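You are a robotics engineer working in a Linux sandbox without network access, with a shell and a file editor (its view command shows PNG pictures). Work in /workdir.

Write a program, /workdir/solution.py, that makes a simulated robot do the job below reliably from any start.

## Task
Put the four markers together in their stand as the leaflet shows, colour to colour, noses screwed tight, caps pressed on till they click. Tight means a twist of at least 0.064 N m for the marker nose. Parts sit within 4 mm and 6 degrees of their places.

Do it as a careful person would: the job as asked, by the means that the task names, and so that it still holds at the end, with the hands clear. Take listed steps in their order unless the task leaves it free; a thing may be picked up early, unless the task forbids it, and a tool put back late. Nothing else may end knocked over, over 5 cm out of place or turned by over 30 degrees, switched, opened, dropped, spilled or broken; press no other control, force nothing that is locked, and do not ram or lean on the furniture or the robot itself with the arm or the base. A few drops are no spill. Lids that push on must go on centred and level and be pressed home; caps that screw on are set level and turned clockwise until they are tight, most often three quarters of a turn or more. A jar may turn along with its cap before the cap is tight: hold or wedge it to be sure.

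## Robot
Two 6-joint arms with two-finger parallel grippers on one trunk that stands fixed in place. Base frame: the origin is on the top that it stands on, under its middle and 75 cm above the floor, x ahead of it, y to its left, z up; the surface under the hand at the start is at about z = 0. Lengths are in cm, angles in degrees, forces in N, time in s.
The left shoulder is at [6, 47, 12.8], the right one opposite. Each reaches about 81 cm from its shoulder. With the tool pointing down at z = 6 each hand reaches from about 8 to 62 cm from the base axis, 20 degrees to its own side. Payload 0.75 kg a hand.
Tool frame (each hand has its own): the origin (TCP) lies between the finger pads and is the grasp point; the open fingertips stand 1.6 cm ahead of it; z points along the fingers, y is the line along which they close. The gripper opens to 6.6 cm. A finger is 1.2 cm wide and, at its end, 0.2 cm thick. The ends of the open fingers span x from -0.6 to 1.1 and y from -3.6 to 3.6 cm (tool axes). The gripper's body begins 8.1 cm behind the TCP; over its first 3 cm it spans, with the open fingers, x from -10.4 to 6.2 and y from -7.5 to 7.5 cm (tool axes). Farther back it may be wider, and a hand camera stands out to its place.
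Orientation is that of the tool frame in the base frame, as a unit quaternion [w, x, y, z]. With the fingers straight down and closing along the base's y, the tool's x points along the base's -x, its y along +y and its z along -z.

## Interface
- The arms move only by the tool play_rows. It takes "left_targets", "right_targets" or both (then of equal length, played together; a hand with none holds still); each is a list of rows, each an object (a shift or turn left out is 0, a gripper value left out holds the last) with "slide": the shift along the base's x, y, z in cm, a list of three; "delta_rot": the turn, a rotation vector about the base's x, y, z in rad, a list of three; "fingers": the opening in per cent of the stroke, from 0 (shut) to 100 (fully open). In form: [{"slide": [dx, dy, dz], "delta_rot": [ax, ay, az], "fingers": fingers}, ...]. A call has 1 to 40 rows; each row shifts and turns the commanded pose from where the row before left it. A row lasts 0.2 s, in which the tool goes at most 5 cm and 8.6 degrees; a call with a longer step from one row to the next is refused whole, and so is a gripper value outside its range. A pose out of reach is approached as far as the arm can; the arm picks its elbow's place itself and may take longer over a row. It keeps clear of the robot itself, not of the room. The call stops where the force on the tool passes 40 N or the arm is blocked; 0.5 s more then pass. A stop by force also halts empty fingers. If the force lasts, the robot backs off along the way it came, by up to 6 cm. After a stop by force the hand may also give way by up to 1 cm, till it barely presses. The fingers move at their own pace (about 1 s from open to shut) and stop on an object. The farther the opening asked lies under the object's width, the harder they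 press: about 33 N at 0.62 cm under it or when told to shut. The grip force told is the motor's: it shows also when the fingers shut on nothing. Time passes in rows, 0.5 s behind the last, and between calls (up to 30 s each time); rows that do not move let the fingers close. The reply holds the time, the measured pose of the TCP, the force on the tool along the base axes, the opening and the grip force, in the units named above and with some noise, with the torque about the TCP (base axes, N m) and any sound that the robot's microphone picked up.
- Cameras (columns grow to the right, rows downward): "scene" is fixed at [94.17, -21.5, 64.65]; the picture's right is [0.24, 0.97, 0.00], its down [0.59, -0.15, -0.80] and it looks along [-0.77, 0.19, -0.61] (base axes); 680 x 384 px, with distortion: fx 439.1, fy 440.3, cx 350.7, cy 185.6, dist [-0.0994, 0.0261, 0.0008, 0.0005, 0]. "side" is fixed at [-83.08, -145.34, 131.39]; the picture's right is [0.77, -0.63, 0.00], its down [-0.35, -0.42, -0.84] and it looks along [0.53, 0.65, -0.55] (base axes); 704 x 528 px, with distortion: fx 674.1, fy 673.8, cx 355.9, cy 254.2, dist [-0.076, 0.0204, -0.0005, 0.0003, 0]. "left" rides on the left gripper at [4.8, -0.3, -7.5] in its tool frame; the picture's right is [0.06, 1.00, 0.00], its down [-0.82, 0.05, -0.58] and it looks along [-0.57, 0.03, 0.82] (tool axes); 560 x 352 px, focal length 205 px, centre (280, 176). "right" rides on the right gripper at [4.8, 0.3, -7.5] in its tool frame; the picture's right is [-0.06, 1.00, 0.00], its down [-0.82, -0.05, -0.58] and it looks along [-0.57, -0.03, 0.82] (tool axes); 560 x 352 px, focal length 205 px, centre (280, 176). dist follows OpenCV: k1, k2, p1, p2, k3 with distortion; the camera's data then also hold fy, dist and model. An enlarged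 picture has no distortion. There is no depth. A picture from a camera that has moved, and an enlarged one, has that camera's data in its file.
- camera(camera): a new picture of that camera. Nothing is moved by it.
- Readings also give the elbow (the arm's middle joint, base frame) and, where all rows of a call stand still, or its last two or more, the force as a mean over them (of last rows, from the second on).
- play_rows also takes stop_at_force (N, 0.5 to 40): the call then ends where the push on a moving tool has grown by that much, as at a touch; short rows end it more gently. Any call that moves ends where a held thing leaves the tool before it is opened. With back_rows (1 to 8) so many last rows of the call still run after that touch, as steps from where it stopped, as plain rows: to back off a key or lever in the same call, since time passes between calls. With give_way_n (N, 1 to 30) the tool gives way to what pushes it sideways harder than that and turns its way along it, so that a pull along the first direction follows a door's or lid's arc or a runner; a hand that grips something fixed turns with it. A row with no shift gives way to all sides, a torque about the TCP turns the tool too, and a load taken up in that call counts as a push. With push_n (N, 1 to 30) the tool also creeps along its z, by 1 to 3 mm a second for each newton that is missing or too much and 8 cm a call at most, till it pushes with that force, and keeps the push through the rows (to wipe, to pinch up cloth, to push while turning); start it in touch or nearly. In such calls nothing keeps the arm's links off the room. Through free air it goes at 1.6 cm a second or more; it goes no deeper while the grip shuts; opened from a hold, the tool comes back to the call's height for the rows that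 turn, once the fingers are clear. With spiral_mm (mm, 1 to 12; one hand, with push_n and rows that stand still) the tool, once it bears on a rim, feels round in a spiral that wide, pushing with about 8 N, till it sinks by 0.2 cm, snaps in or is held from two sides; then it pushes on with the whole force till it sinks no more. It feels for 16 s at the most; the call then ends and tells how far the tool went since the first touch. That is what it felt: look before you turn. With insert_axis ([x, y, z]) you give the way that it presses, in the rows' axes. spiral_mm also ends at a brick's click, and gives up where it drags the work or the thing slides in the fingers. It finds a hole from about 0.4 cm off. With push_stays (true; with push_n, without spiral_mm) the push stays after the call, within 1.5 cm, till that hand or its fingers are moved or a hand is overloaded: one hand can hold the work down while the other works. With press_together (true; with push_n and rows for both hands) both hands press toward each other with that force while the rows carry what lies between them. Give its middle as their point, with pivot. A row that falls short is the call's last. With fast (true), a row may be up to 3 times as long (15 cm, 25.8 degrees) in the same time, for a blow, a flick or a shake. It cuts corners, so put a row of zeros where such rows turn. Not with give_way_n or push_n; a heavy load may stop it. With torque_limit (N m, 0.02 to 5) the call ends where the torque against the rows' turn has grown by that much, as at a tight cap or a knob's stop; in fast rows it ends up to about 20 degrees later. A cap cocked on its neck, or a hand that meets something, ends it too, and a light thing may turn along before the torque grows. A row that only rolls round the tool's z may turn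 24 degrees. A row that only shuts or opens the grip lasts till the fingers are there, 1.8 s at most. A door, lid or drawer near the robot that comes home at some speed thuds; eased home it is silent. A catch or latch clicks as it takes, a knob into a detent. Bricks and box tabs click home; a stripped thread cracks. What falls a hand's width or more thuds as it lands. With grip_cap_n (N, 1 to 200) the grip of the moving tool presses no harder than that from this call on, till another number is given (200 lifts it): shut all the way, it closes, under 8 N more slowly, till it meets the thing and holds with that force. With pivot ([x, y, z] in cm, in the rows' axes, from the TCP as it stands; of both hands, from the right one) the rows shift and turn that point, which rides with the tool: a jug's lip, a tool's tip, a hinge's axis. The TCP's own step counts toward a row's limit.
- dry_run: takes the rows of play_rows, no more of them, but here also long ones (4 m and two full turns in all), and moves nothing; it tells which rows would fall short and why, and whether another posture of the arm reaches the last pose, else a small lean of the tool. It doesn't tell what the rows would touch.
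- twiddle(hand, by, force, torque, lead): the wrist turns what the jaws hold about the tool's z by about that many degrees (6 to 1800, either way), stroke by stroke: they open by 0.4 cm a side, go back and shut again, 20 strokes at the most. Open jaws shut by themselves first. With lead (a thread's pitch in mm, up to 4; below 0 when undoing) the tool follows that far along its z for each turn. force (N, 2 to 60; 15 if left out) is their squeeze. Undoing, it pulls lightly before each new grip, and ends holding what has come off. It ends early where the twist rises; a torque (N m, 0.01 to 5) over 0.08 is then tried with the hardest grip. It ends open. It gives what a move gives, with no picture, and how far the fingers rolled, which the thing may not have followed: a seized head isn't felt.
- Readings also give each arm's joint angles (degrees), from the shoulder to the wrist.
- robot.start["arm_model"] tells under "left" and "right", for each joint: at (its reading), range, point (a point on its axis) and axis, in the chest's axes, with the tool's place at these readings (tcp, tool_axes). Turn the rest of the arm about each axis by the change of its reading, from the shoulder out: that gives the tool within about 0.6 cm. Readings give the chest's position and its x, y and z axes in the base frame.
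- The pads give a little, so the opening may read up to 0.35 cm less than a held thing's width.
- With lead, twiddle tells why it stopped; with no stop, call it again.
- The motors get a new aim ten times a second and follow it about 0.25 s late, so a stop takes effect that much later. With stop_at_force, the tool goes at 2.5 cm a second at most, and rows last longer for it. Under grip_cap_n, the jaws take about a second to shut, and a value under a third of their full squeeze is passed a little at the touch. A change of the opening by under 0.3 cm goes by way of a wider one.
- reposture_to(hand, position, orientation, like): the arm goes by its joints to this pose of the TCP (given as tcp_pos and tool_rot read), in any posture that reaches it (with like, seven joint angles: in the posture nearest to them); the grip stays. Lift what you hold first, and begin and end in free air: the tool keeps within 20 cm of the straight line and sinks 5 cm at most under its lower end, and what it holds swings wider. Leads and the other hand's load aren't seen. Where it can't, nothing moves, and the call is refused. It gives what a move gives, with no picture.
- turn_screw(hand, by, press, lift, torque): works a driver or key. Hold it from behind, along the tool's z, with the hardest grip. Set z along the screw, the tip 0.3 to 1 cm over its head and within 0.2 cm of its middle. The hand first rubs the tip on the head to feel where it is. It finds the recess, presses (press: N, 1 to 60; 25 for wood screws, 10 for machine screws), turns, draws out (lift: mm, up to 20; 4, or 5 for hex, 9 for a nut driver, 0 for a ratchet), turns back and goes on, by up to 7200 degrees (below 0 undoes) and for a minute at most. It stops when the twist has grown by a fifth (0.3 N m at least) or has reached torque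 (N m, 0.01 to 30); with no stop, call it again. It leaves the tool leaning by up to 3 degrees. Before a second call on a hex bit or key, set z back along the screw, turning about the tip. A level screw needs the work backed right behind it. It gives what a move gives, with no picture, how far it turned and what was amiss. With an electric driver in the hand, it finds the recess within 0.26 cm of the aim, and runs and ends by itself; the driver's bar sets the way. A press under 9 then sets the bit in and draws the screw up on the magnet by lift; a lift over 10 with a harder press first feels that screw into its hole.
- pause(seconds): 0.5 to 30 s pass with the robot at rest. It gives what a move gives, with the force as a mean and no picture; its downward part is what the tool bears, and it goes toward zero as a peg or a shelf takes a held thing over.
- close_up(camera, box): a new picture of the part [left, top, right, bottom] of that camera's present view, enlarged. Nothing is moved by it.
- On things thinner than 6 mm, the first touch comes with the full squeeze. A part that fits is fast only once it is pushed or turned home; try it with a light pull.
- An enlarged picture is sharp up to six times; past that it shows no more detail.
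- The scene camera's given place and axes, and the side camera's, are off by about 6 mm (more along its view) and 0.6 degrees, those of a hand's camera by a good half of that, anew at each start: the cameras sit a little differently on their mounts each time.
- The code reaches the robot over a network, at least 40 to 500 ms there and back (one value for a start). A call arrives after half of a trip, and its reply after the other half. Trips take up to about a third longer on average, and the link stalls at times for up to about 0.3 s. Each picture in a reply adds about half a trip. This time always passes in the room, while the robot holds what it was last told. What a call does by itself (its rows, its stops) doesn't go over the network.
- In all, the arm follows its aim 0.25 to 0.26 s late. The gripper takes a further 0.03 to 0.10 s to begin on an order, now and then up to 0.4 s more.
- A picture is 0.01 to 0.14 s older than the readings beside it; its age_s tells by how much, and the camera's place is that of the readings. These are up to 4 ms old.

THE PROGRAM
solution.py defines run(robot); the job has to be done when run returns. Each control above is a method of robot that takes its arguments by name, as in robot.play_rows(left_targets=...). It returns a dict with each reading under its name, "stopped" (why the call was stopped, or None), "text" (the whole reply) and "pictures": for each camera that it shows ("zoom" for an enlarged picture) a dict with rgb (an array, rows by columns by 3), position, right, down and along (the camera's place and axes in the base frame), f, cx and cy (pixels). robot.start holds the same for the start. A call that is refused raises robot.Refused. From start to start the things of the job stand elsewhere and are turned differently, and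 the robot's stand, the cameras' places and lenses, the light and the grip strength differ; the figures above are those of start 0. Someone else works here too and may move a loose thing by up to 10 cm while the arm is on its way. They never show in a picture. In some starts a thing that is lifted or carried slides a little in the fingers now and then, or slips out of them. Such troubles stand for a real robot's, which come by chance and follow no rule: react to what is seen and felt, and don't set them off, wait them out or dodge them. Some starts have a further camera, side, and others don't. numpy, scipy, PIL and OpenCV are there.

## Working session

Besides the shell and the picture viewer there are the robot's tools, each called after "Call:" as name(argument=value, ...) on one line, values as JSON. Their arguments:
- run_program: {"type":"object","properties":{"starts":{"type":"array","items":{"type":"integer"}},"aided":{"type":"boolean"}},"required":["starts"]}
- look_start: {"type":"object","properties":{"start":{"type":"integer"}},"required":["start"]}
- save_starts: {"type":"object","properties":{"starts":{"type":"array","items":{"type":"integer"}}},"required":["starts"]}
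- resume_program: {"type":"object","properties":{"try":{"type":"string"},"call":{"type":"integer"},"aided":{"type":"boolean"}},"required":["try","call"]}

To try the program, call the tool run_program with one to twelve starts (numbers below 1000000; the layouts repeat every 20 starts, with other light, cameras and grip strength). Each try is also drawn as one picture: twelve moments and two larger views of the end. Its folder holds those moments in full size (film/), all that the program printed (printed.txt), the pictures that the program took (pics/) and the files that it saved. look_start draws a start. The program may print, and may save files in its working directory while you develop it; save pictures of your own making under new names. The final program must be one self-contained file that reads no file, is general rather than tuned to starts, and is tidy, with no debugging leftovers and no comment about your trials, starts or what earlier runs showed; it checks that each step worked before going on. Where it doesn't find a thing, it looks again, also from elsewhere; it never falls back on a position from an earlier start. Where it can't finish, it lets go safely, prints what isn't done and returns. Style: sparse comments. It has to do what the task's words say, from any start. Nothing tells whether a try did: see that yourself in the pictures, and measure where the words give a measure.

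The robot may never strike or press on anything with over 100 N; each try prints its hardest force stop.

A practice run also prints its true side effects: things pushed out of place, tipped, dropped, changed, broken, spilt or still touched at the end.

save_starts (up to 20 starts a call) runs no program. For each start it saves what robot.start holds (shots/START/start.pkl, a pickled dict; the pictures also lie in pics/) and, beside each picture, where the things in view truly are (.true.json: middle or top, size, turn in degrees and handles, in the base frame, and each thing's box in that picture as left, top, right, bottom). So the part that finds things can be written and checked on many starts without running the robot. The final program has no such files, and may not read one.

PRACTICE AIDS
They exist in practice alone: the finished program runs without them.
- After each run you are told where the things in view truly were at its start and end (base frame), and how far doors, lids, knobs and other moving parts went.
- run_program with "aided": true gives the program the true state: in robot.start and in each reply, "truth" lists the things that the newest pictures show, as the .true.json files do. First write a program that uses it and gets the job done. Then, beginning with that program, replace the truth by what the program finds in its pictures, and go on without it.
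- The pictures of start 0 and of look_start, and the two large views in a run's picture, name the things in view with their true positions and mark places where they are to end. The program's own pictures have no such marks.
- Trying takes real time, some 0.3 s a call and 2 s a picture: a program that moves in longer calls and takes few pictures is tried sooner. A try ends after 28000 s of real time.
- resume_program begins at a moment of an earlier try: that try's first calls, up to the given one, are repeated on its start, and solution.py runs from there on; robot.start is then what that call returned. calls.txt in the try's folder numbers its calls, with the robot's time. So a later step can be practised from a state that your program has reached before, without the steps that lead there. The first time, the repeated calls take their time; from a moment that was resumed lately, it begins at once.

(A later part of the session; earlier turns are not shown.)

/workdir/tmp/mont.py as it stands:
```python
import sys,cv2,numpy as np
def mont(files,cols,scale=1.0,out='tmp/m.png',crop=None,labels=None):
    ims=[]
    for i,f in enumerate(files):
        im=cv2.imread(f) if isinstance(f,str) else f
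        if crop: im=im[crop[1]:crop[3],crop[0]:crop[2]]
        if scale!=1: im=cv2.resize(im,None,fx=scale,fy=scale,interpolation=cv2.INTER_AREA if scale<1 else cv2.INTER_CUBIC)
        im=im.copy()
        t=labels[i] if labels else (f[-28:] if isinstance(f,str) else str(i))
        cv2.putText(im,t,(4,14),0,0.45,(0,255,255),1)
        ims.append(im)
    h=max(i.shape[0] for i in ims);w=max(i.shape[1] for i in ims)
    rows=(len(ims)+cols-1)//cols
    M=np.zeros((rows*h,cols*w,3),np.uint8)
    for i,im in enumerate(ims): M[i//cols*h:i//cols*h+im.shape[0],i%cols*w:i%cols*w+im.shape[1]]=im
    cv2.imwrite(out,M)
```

View /workdir/tmp/m1.png

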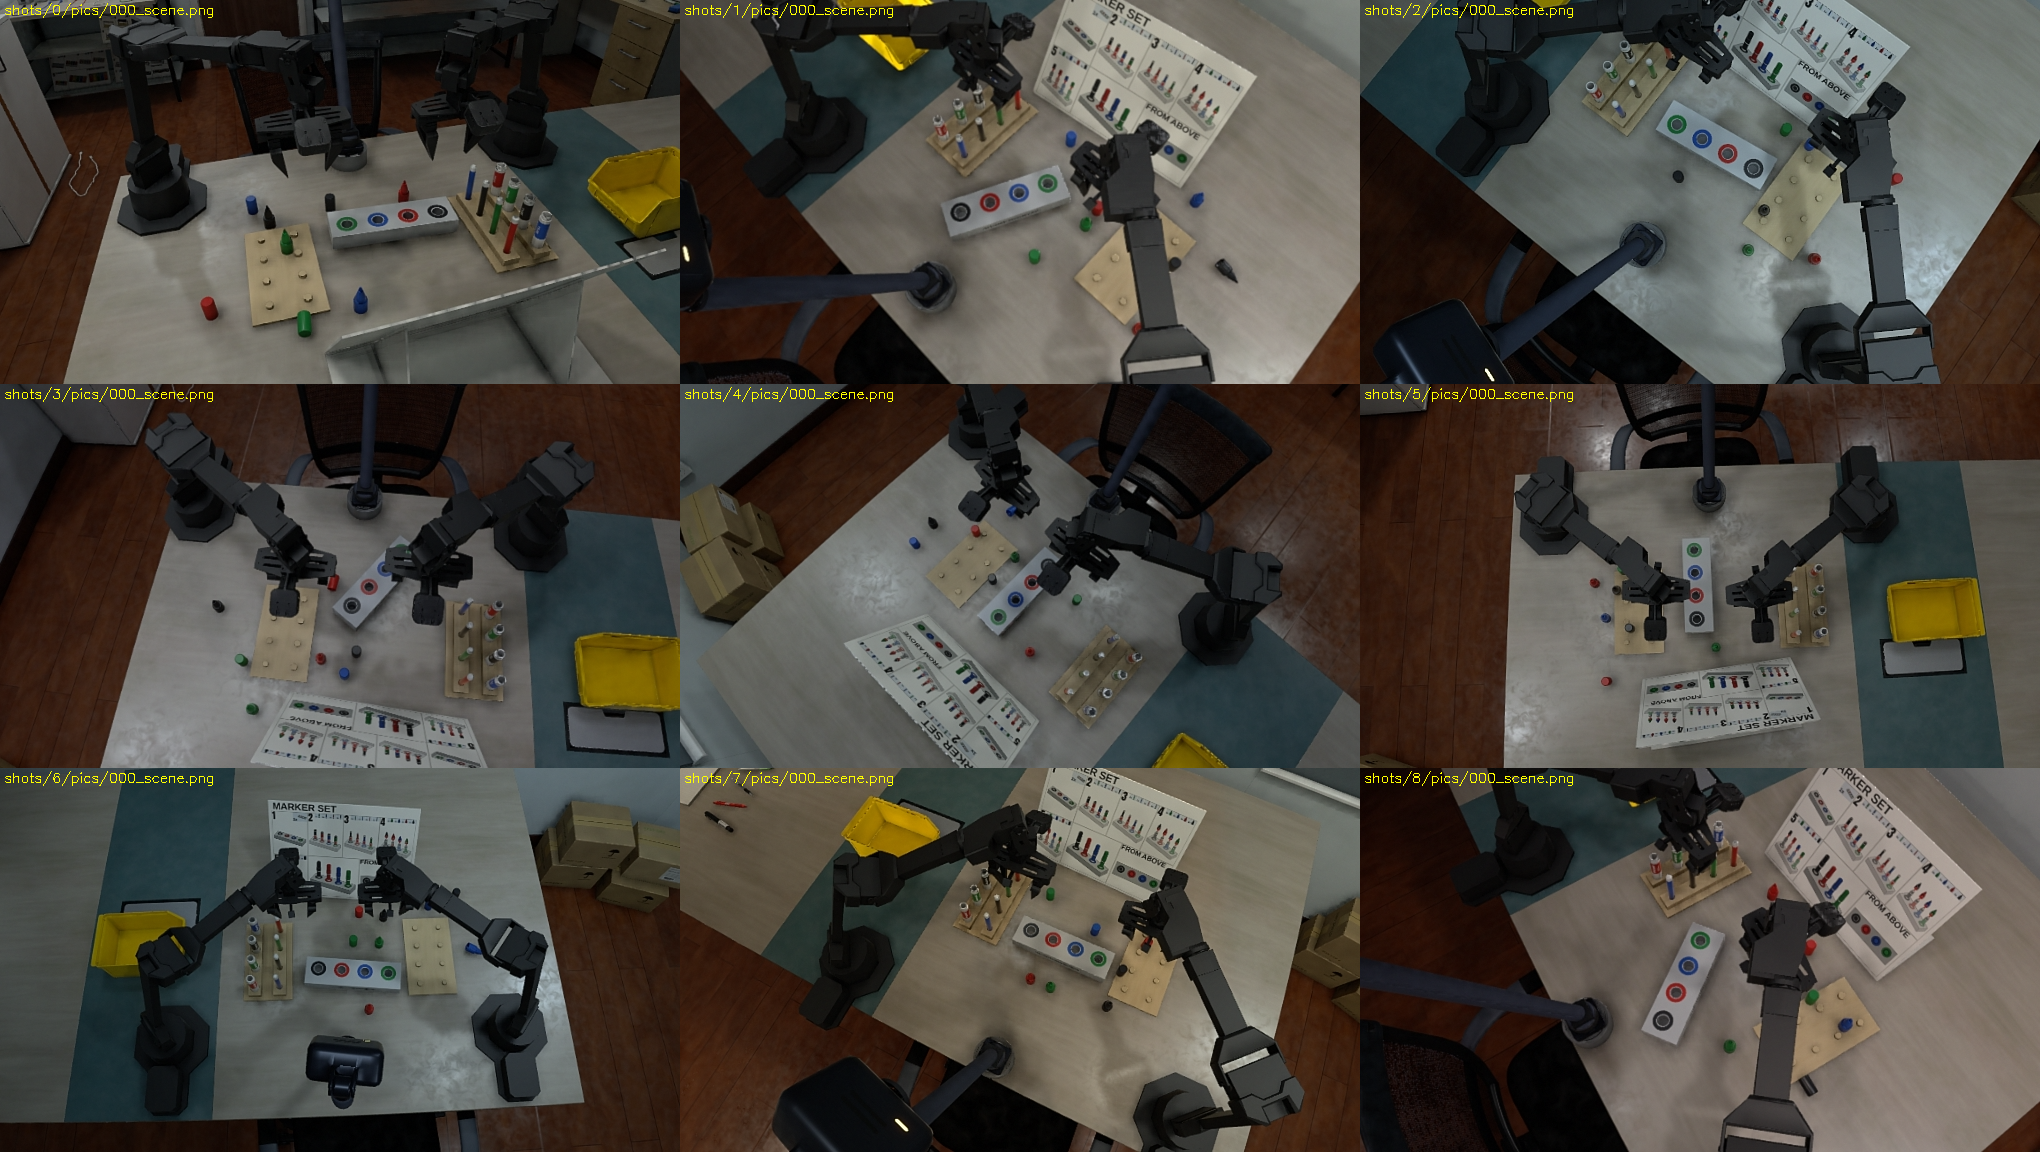

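View /workdir/tmp/m2.png

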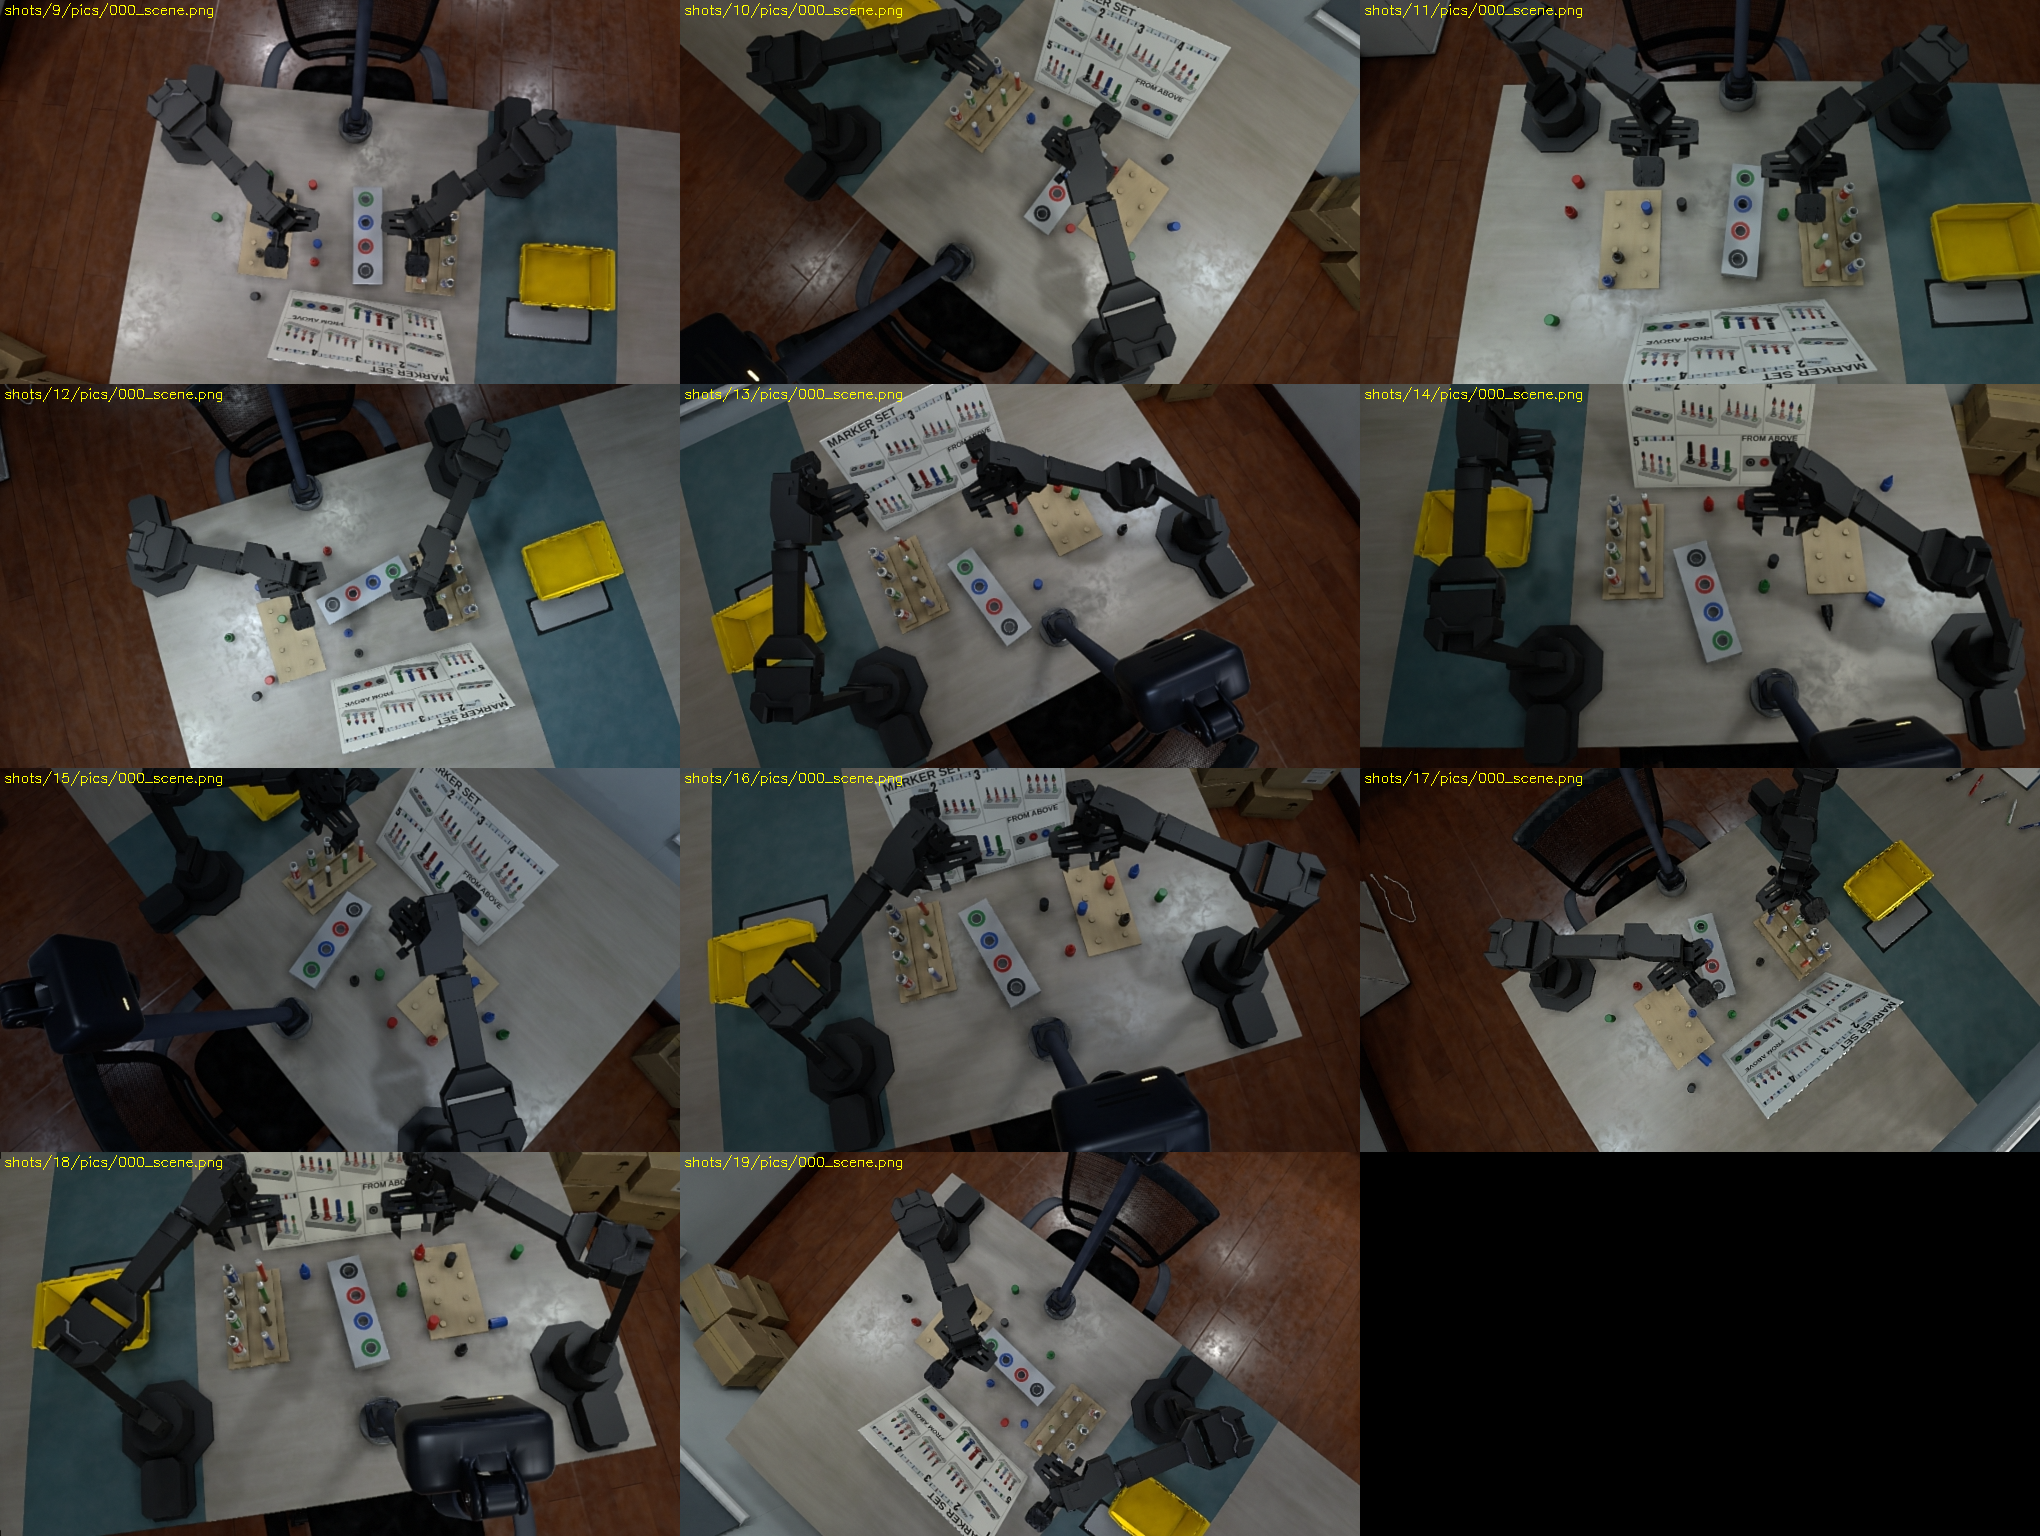

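```bash
cd /workdir; cat > tmp/truths.py <<'E'
import json,glob,pickle
for s in range(20):
    seen={}
    for f in glob.glob(f'shots/{s}/pics/*.true.json'):
        for t in json.load(open(f))['things']:
            seen[(t['name'],tuple(t['centre']))]=t
    d=pickle.load(open(f'shots/{s}/start.pkl','rb'))
    print('== start',s,d['left_tcp_pos'],d['right_tcp_pos'],'scene',d['pictures']['scene']['position'],list(d['pictures']), 'sh',d['arm_model']['left']['point'][1],d['chest position'])
    for n in sorted(set(k[0] for k in seen)):
        L=[t for k,t in sorted(seen.items()) if k[0]==n]
        print('  ',n,' '.join(f"{t['centre']}"+(f"y{t['yaw']:.0f}" if 'stand' in n or t['tilt'] or 'barrel' in n else '')+(f"T{t['tilt']}" if t['tilt'] else '') for t in L))
E
python3 tmp/truths.py
cat > solution.py <<'E'
import numpy as np
def run(robot):
    for cam,box in [('scene',[265,25,425,125]),('scene',[265,60,425,160]),('scene',[230,140,320,240]),('scene',[300,170,410,240]),('scene',[330,120,490,200])]:
        r=robot.close_up(camera=cam,box=box)
        print(r['text'])
        p=r['pictures']['zoom']
        print({a:(b.shape if a=='rgb' else b) for a,b in p.items()})
E
```

```text
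== start 0 [33.42, 11.05, 22.35] [32.08, -14.56, 22.43] scene [ 94.17 -21.5   64.65] ['scene', 'right', 'left', 'side'] sh [6.0, 47.0, 0.0] [-0.0, -0.01, 12.79]
   ink cartridge [25.3, 22.0, 6.1] [31.1, 22.0, 6.1] [36.9, 22.0, 6.1] [42.7, 22.0, 6.1]
   marker barrel [25.3, 29.0, 5.6]y-90 [31.1, 29.0, 5.6]y-90 [36.9, 29.0, 5.6]y-90 [42.7, 29.0, 5.6]y-90
   marker nose [19.5, 8.6, 3.0] [20.1, -22.7, 3.0] [29.4, -20.0, 3.8] [46.6, -9.1, 3.0]
   marker stand [27.9, 2.9, 1.9]y-94
   nib cap [14.2, -26.1, 2.0] [18.1, -8.6, 2.0] [41.3, -35.6, 2.0]
== start 1 [32.49, 13.72, 22.51] [31.21, -16.43, 22.51] scene [  1.56 -28.88 101.22] ['scene', 'right', 'left', 'side'] sh [6.0, 47.0, 0.0] [0.0, 0.0, 12.8]
   ink cartridge [25.3, 17.0, 6.1] [31.1, 17.0, 6.1] [36.9, 17.0, 6.1] [42.7, 17.0, 6.1]
   marker barrel [25.3, 24.0, 5.6]y-90 [31.1, 24.0, 5.6]y-90 [36.9, 24.0, 5.6]y-90 [42.7, 24.0, 5.6]y-90
   marker nose [23.3, -36.1, 3.0] [32.4, -13.7, 3.0] [45.2, -42.6, 1.1]y42T108 [53.4, -27.8, 3.0]
   marker stand [23.8, 2.1, 1.9]y-27
   nib cap [36.7, -13.2, 2.0] [38.0, -32.8, 2.8] [45.2, 2.4, 2.0]
== start 2 [33.75, 10.21, 22.45] [35.78, -21.37, 22.56] scene [  9.4  -12.51 107.47] ['scene', 'right', 'left', 'side'] sh [6.0, 47.0, 0.0] [0.01, 0.0, 12.81]
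   ink cartridge [20.3, 22.0, 6.1] [26.1, 22.0, 6.1] [31.9, 22.0, 6.1] [37.7, 22.0, 6.1]
   marker barrel [20.3, 29.0, 5.6]y-90 [26.1, 29.0, 5.6]y-90 [31.9, 29.0, 5.6]y-90 [37.7, 29.0, 5.6]y-90
   marker nose [13.0, -19.1, 3.0] [20.3, -32.1, 3.0] [22.1, -16.7, 3.8] [47.4, -30.7, 3.0]
   marker stand [27.5, 0.6, 1.9]y97
   nib cap [16.7, 3.1, 2.0] [40.4, -16.3, 2.8] [45.7, -36.3, 2.0]
== start 3 [32.92, 12.53, 27.2] [33.61, -10.68, 22.39] scene [ 63.87   3.3  100.8 ] ['scene', 'right', 'left', 'side'] sh [6.0, 47.0, 0.0] [-0.01, -0.0, 12.8]
   ink cartridge [30.3, 27.0, 6.1] [36.1, 27.0, 6.1] [41.9, 27.0, 6.1] [47.7, 27.0, 6.1]
   marker barrel [30.3, 34.0, 5.6]y-90 [36.1, 34.0, 5.6]y-90 [41.9, 34.0, 5.6]y-90 [47.7, 34.0, 5.6]y-90
   marker nose [21.7, -19.7, 3.0] [34.6, -34.8, 3.0] [45.1, -6.7, 3.0] [58.5, -21.2, 3.0]
   marker stand [24.0, 5.8, 1.9]y144
   nib cap [25.0, -6.0, 1.1]y-98T90 [42.7, 1.7, 2.0] [48.2, -0.6, 2.0]
== start 4 [27.26, 9.44, 28.04] [26.82, -10.73, 27.44] scene [ 51.26  19.44 102.54] ['scene', 'right', 'left', 'side'] sh [6.0, 47.0, 0.0] [-0.01, 0.01, 12.82]
   ink cartridge [29.5, 27.0, 6.1] [35.3, 27.0, 6.1] [41.1, 27.1, 6.1] [46.9, 27.1, 6.1]
   marker barrel [29.4, 34.0, 5.6]y-89 [35.2, 34.0, 5.6]y-89 [41.0, 34.1, 5.6]y-89 [46.8, 34.1, 5.6]y-89
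   marker nose [18.0, -19.0, 1.1]y46T108 [29.5, -8.2, 3.0] [38.5, -33.7, 3.0] [46.1, 13.2, 3.0]
   marker stand [35.4, 0.3, 1.9]y0
   nib cap [31.8, -21.8, 2.8] [38.7, -8.2, 2.0] [46.5, -32.7, 2.0]
== start 5 [34.04, 9.21, 22.47] [32.92, -12.69, 24.68] scene [ 52.65  -2.2  138.92] ['scene', 'right', 'left', 'side'] sh [6.0, 47.0, 0.0] [0.0, -0.0, 12.79]
   ink cartridge [25.3, 22.0, 6.1] [31.1, 22.0, 6.1] [36.9, 22.0, 6.1] [42.7, 22.0, 6.1]
   marker barrel [25.3, 29.0, 5.6]y-90 [31.1, 29.0, 5.6]y-90 [36.9, 29.0, 5.6]y-90 [42.7, 29.0, 5.6]y-90
   marker nose [25.5, -34.2, 3.0] [28.0, -27.5, 3.8] [35.7, -30.9, 3.0] [45.2, 0.1, 3.0]
   marker stand [27.3, -4.3, 1.9]y-180
   nib cap [37.6, 13.0, 2.0] [39.0, -23.8, 2.8] [53.4, -30.6, 2.0]
== start 6 [33.48, 11.0, 22.35] [32.98, -12.58, 22.39] scene [-24.37  -0.49 134.53] ['scene', 'right', 'left', 'side'] sh [6.0, 47.0, 0.0] [-0.01, -0.0, 12.78]
   ink cartridge [20.3, 17.0, 6.1] [26.1, 17.0, 6.1] [31.9, 17.0, 6.1] [37.7, 17.0, 6.1]
   marker barrel [20.3, 24.0, 5.6]y-90 [26.1, 24.0, 5.6]y-90 [31.9, 24.0, 5.6]y-90 [37.7, 24.0, 5.6]y-90
   marker nose [13.2, -7.9, 3.0] [29.8, -40.5, 1.1]y-8T107 [33.1, -11.9, 3.0] [41.8, -13.8, 3.0]
   marker stand [23.3, -3.9, 1.9]y-96
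   nib cap [43.2, -6.5, 2.0] [45.1, -27.9, 2.0] [48.3, -36.6, 2.0]
== start 7 [34.13, 8.74, 26.01] [35.41, -21.89, 22.49] scene [ -2.2  -11.86  98.86] ['scene', 'right', 'left', 'side'] sh [6.0, 47.0, 0.0] [-0.01, -0.02, 12.81]
   ink cartridge [30.4, 17.2, 6.1] [36.2, 17.1, 6.1] [42.0, 17.1, 6.1] [47.8, 17.1, 6.1]
   marker barrel [30.5, 24.2, 5.6]y-90 [36.3, 24.1, 5.6]y-90 [42.1, 24.1, 5.6]y-90 [47.9, 24.1, 5.6]y-90
   marker nose [22.5, 0.8, 3.0] [22.6, -5.0, 3.0] [24.4, -20.6, 3.0] [55.6, -28.0, 3.0]
   marker stand [33.9, -3.6, 1.9]y-89
   nib cap [34.6, -20.4, 2.8] [42.9, -9.6, 2.0] [44.8, -24.0, 2.8]
== start 8 [32.97, 12.4, 22.51] [31.81, -15.22, 22.54] scene [  9.02 -34.08  96.3 ] ['scene', 'right', 'left', 'side'] sh [6.0, 47.0, 0.0] [-0.02, 0.01, 12.8]
   ink cartridge [30.3, 17.0, 6.1] [36.1, 17.0, 6.1] [41.9, 17.0, 6.1] [47.7, 17.0, 6.1]
   marker barrel [30.3, 24.0, 5.6]y-90 [36.1, 24.0, 5.6]y-90 [41.9, 24.0, 5.6]y-90 [47.7, 24.0, 5.6]y-90
   marker nose [23.0, -19.7, 3.0] [45.3, 0.7, 3.0] [46.1, -29.1, 3.8] [51.6, 5.6, 3.0]
   marker stand [22.2, -3.0, 1.9]y35
   nib cap [25.3, -39.7, 2.0] [32.2, -35.0, 1.1]y177T90 [50.4, -10.6, 2.0]
== start 9 [31.65, 15.62, 25.89] [32.88, -12.74, 22.47] scene [ 46.86   1.64 138.46] ['scene', 'right', 'left', 'side'] sh [6.0, 47.0, 0.0] [-0.01, -0.01, 12.8]
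   ink cartridge [25.3, 22.0, 6.1] [31.1, 22.0, 6.1] [36.9, 22.0, 6.1] [42.7, 22.0, 6.1]
   marker barrel [25.3, 29.0, 5.6]y-90 [31.1, 29.0, 5.6]y-90 [36.9, 29.0, 5.6]y-90 [42.7, 29.0, 5.6]y-90
   marker nose [17.2, -23.3, 3.0] [34.4, -20.0, 3.8] [39.8, -22.6, 3.8] [40.6, -7.3, 3.0]
   marker stand [31.6, 6.6, 1.9]y-175
   nib cap [19.0, -10.2, 2.0] [35.5, -7.0, 2.0] [51.6, -22.3, 2.0]
== start 10 [35.82, 21.49, 22.55] [33.59, -10.62, 22.45] scene [ 13.19 -14.85 100.92] ['scene', 'right', 'left', 'side'] sh [6.0, 47.0, 0.0] [-0.0, 0.01, 12.8]
   ink cartridge [30.3, 17.0, 6.1] [36.1, 17.0, 6.1] [41.9, 17.0, 6.1] [47.7, 17.0, 6.1]
   marker barrel [30.3, 24.0, 5.6]y-90 [36.1, 24.0, 5.6]y-90 [41.9, 24.0, 5.6]y-90 [47.7, 24.0, 5.6]y-90
   marker nose [43.2, 8.7, 3.0] [45.1, -18.2, 3.0] [48.9, 0.3, 3.0] [49.3, 8.4, 3.0]
   marker stand [33.7, -10.5, 1.9]y1
   nib cap [25.4, -18.3, 2.0] [42.8, -39.9, 2.0] [56.9, -28.2, 2.0]
== start 11 [34.12, 8.89, 22.45] [30.54, -17.74, 27.69] scene [ 66.87  -8.01 104.52] ['scene', 'right', 'left', 'side'] sh [6.0, 47.0, 0.0] [-0.01, 0.0, 12.81]
   ink cartridge [30.3, 17.0, 6.1] [36.1, 17.0, 6.1] [41.9, 17.0, 6.1] [47.7, 17.0, 6.1]
   marker barrel [30.3, 24.0, 5.6]y-90 [36.1, 24.0, 5.6]y-90 [41.9, 24.0, 5.6]y-90 [47.7, 24.0, 5.6]y-90
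   marker nose [32.8, -41.2, 3.0] [33.8, 9.8, 3.0] [44.1, -28.9, 3.8] [49.5, -30.9, 3.8]
   marker stand [35.2, 0.2, 1.9]y173
   nib cap [25.2, -40.0, 2.0] [31.2, -14.5, 2.0] [32.4, -22.7, 2.8]
== start 12 [36.8, 19.56, 22.5] [27.49, -8.7, 26.69] scene [ 43.42  -0.51 142.46] ['scene', 'right', 'left', 'side'] sh [6.0, 47.0, 0.0] [-0.01, -0.01, 12.8]
   ink cartridge [29.7, 27.0, 6.1] [35.5, 27.0, 6.1] [41.3, 27.1, 6.1] [47.1, 27.1, 6.1]
   marker barrel [29.7, 34.0, 5.6]y-90 [35.5, 34.0, 5.6]y-90 [41.3, 34.1, 5.6]y-90 [47.1, 34.1, 5.6]y-90
   marker nose [18.5, 1.0, 3.0] [34.1, -33.5, 3.0] [43.0, -0.4, 3.0] [49.4, 0.7, 3.0]
   marker stand [32.7, 7.6, 1.9]y101
   nib cap [22.9, -20.9, 2.0] [48.9, -25.6, 2.0] [52.2, -30.4, 2.0]
== start 13 [36.19, 32.38, 29.14] [28.8, 0.34, 22.27] scene [ -5.89  10.56 102.85] ['scene', 'right', 'left', 'side'] sh [6.0, 47.0, 0.0] [0.01, 0.0, 12.8]
   ink cartridge [20.3, 27.0, 6.1] [26.1, 27.0, 6.1] [31.9, 27.0, 6.1] [37.7, 27.0, 6.1]
   marker barrel [20.3, 34.0, 5.6]y-90 [26.1, 34.0, 5.6]y-90 [31.9, 34.0, 5.6]y-90 [37.7, 34.0, 5.6]y-90
   marker nose [15.7, -28.8, 3.0] [28.7, -2.9, 3.0] [35.1, -18.6, 3.8] [44.3, -18.7, 3.0]
   marker stand [15.6, 12.4, 1.9]y10
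   nib cap [12.6, -0.5, 2.0] [31.2, -31.1, 2.0] [35.1, -4.4, 2.0]
== start 14 [38.14, 46.22, 28.22] [28.92, -0.48, 22.47] scene [ -9.33  13.61 107.7 ] ['scene', 'right', 'left', 'side'] sh [6.0, 47.0, 0.0] [-0.02, 0.0, 12.81]
   ink cartridge [25.3, 27.0, 6.1] [31.1, 27.0, 6.1] [36.9, 27.0, 6.1] [42.7, 27.0, 6.1]
   marker barrel [25.3, 34.0, 5.6]y-90 [31.1, 34.0, 5.6]y-90 [36.9, 34.0, 5.6]y-90 [42.7, 34.0, 5.6]y-90
   marker nose [16.1, -13.5, 1.1]y-127T108 [23.9, 0.5, 3.0] [45.0, 12.6, 3.0] [49.6, -32.0, 3.0]
   marker stand [20.7, 13.7, 1.9]y-165
   nib cap [20.2, -24.8, 1.1]y-32T90 [29.8, -2.0, 2.0] [45.2, 4.4, 2.0]
== start 15 [30.27, 18.27, 28.95] [26.26, -11.92, 28.32] scene [  0.77 -21.78 101.  ] ['scene', 'right', 'left', 'side'] sh [6.0, 47.0, 0.0] [0.01, 0.01, 12.8]
   ink cartridge [25.3, 22.0, 6.1] [31.1, 22.0, 6.1] [36.9, 22.0, 6.1] [42.7, 22.0, 6.1]
   marker barrel [25.3, 29.0, 5.6]y-90 [31.1, 29.0, 5.6]y-90 [36.9, 29.0, 5.6]y-90 [42.7, 29.0, 5.6]y-90
   marker nose [18.2, -3.0, 3.0] [22.2, -26.9, 3.8] [36.5, -37.8, 3.0] [37.0, -32.4, 3.0]
   marker stand [21.0, 9.2, 1.9]y-165
   nib cap [17.9, -17.2, 2.0] [29.2, -26.2, 2.8] [40.1, -23.6, 2.8]
== start 16 [32.55, 13.66, 27.33] [31.79, -15.28, 22.54] scene [ -6.7    6.02 100.56] ['scene', 'right', 'left', 'side'] sh [6.0, 47.0, 0.0] [0.0, -0.02, 12.8]
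   ink cartridge [20.3, 22.0, 6.1] [26.1, 22.0, 6.1] [31.9, 22.0, 6.1] [37.7, 22.0, 6.1]
   marker barrel [20.3, 29.0, 5.6]y-90 [26.1, 29.0, 5.6]y-90 [31.9, 29.0, 5.6]y-90 [37.7, 29.0, 5.6]y-90
   marker nose [19.5, -10.5, 3.0] [23.6, -25.6, 3.8] [35.9, -32.4, 3.0] [46.7, -25.4, 3.0]
   marker stand [23.2, 6.7, 1.9]y16
   nib cap [28.9, -16.1, 2.8] [32.6, -7.3, 2.0] [34.0, -24.8, 2.8]
== start 17 [32.1, 14.7, 27.3] [31.34, -16.0, 22.53] scene [ 47.41 -18.2  102.9 ] ['scene', 'right', 'left', 'side'] sh [6.0, 47.0, 0.0] [-0.0, -0.0, 12.79]
   ink cartridge [30.3, 17.0, 6.1] [36.1, 17.0, 6.1] [41.9, 17.0, 6.1] [47.7, 17.0, 6.1]
   marker barrel [30.3, 24.0, 5.6]y-90 [36.1, 24.0, 5.6]y-90 [41.9, 24.0, 5.6]y-90 [47.7, 24.0, 5.6]y-90
   marker nose [22.6, -28.5, 3.0] [39.0, 7.1, 3.0] [39.5, -19.4, 3.8] [46.8, -10.0, 3.0]
   marker stand [28.6, -4.5, 1.9]y160
   nib cap [26.5, -23.3, 2.8] [52.6, -24.4, 1.2]y102T90 [56.8, -32.2, 2.0]
== start 18 [35.75, 21.5, 22.54] [33.25, -11.74, 22.44] scene [-14.09   8.6  100.25] ['scene', 'right', 'left', 'side'] sh [6.0, 47.0, 0.0] [0.01, -0.01, 12.82]
   ink cartridge [20.3, 22.0, 6.1] [26.1, 22.0, 6.1] [31.9, 22.0, 6.1] [37.7, 22.0, 6.1]
   marker barrel [20.3, 29.0, 5.6]y-90 [26.1, 29.0, 5.6]y-90 [31.9, 29.0, 5.6]y-90 [37.7, 29.0, 5.6]y-90
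   marker nose [13.3, -20.7, 3.0] [30.2, -10.1, 3.0] [38.4, 12.3, 3.0] [38.9, -16.1, 3.8]
   marker stand [26.1, 1.4, 1.9]y-174
   nib cap [18.6, -31.0, 1.1]y-178T90 [20.4, -15.4, 2.8] [35.8, -23.1, 2.8]
== start 19 [37.72, 28.52, 22.48] [27.53, -8.43, 26.46] scene [ 26.4    9.09 108.04] ['scene', 'right', 'left', 'side'] sh [6.0, 47.0, 0.0] [0.0, 0.0, 12.8]
   ink cartridge [20.6, 22.1, 6.1] [26.4, 22.0, 6.1] [32.2, 21.8, 6.1] [38.0, 21.7, 6.1]
   marker barrel [20.8, 29.1, 5.6]y-91 [26.6, 29.0, 5.6]y-91 [32.4, 28.8, 5.6]y-91 [38.2, 28.7, 5.6]y-91
   marker nose [14.7, 7.9, 3.0] [29.5, -40.6, 3.0] [33.5, -32.9, 3.0] [33.5, -1.5, 3.0]
   marker stand [24.5, 1.4, 1.9]y-95
   nib cap [15.8, -9.9, 2.0] [36.5, 14.6, 2.0] [39.9, 9.7, 2.0]
```

Call:
run_program(starts=[6], aided=true)

```text
start 6: the program ran to its end; ended at 1 s after 5 calls; force stops 0; side effects: none; picture: runs/002_start6/film.png
truly, at the start (base frame, cm): marker stand middle [23.3, -3.9, 1.9], turned -96.0 degrees; marker barrel middle [31.9, 24.0, 5.6], turned -90.0 degrees; ink cartridge middle [26.1, 17.0, 6.1], turned -90.0 degrees; marker barrel middle [20.3, 24.0, 5.6], turned -90.0 degrees; ink cartridge middle [37.7, 17.0, 6.1], turned -90.0 degrees; marker barrel middle [37.7, 24.0, 5.6], turned -90.0 degrees; ink cartridge middle [20.3, 17.0, 6.1], turned -90.0 degrees; marker barrel middle [26.1, 24.0, 5.6], turned -90.0 degrees; ink cartridge middle [31.9, 17.0, 6.1], turned -90.0 degrees; marker nose middle [41.8, -13.8, 3.0], turned 173.0 degrees; nib cap middle [48.3, -36.6, 2.0], turned 0.0 degrees; marker nose middle [13.2, -7.9, 3.0], turned 14.0 degrees; nib cap middle [43.2, -6.5, 2.0], turned -45.0 degrees; marker nose middle [29.8, -40.5, 1.1], turned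 -8.0 degrees; nib cap middle [45.1, -27.9, 2.0], turned -146.0 degrees; marker nose middle [33.1, -11.9, 3.0], turned -113.0 degrees
truly, at the end (base frame, cm): marker stand middle [23.3, -3.9, 1.9], turned -96.0 degrees; marker barrel middle [31.9, 24.0, 5.6], turned -90.0 degrees; ink cartridge middle [26.1, 17.0, 6.1], turned -90.0 degrees; marker barrel middle [20.3, 24.0, 5.6], turned -90.0 degrees; ink cartridge middle [37.7, 17.0, 6.1], turned -90.0 degrees; marker barrel middle [37.7, 24.0, 5.6], turned -90.0 degrees; ink cartridge middle [20.3, 17.0, 6.1], turned -90.0 degrees; marker barrel middle [26.1, 24.0, 5.6], turned -90.0 degrees; ink cartridge middle [31.9, 17.0, 6.1], turned -90.0 degrees; marker nose middle [41.8, -13.8, 3.0], turned 173.0 degrees; nib cap middle [48.3, -36.6, 2.0], turned 0.0 degrees; marker nose middle [13.2, -7.9, 3.0], turned 14.0 degrees; nib cap middle [43.2, -6.5, 2.0], turned -45.0 degrees; marker nose middle [29.8, -40.5, 1.1], turned -8.0 degrees; nib cap middle [45.1, -27.9, 2.0], turned -146.0 degrees; marker nose middle [33.1, -11.9, 3.0], turned -113.0 degrees
3.78 times; it has an f, cx and cy of its own
{'position': array([-24.37,  -0.49, 134.53]), 'right': array([-0.0444, -0.999 ,  0.    ]), 'down': array([-0.9289,  0.0413, -0.3679]), 'along': array([ 0.3676, -0.0163, -0.9299]), 'f': 1840.7, 'cx': 362.2, 'cy': 613.6, 'age_s': 0.086, 'rgb': (385, 680, 3)}
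3.81 times; it has an f, cx and cy of its own
{'position': array([-24.37,  -0.49, 134.53]), 'right': array([-0.0444, -0.999 ,  0.    ]), 'down': array([-0.9289,  0.0413, -0.3679]), 'along': array([ 0.3676, -0.0163, -0.9299]), 'f': 1856.9, 'cx': 362.0, 'cy': 482.2, 'age_s': 0.057, 'rgb': (385, 680, 3)}
3.83 times; it has an f, cx and cy of its own
{'position': array([-24.37,  -0.49, 134.53]), 'right': array([-0.0444, -0.999 ,  0.    ]), 'down': array([-0.9289,  0.0413, -0.3679]), 'along': array([ 0.3676, -0.0163, -0.9299]), 'f': 1866.8, 'cx': 631.5, 'cy': 175.5, 'age_s': 0.084, 'rgb': (385, 680, 3)}
5.50 times; it has an f, cx and cy of its own
{'position': array([-24.37,  -0.49, 134.53]), 'right': array([-0.0444, -0.999 ,  0.    ]), 'down': array([-0.9289,  0.0413, -0.3679]), 'along': array([ 0.3676, -0.0163, -0.9299]), 'f': 2680.6, 'cx': 316.2, 'cy': 85.8, 'age_s': 0.111, 'rgb': (385, 680, 3)}
4.21 times; it has an f, cx and cy of its own
{'position': array([-24.37,  -0.49, 134.53]), 'right': array([-0.0444, -0.999 ,  0.    ]), 'down': array([-0.9289,  0.0413, -0.3679]), 'along': array([ 0.3676, -0.0163, -0.9299]), 'f': 2054.2, 'cx': 87.4, 'cy': 301.2, 'age_s': 0.072, 'rgb': (385, 680, 3)}
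```

```bash
cd /workdir; ls -R runs/002_start6; cat runs/002_start6/calls.txt; python3 -c "
import sys,glob;sys.path.insert(0,'tmp')
from mont import *
f=sorted(glob.glob('runs/002_start6/pics/*zoom*.png'));print(f)
mont(f,2,1.4,'tmp/m1.png')
"
```

```text
runs/002_start6:
calls.txt
film
film.png
pics
printed.txt
solution.py

runs/002_start6/film:
00_0s.png
01_0s.png
02_0s.png
03_0s.png
04_0s.png
05_0s.png
06_1s.png
07_1s.png
08_1s.png
09_1s.png
10_1s.png
11_1s.png

runs/002_start6/pics:
000_left.json
000_left.png
000_right.json
000_right.png
000_scene.json
000_scene.png
000_side.json
000_side.png
001_zoom.json
001_zoom.png
002_zoom.json
002_zoom.png
003_zoom.json
003_zoom.png
004_zoom.json
004_zoom.png
005_zoom.json
005_zoom.png
1 0.1 s close_up
2 0.3 s close_up
3 0.5 s close_up
4 0.6 s close_up
5 0.8 s close_up
['runs/002_start6/pics/001_zoom.png', 'runs/002_start6/pics/002_zoom.png', 'runs/002_start6/pics/003_zoom.png', 'runs/002_start6/pics/004_zoom.png', 'runs/002_start6/pics/005_zoom.png']
```

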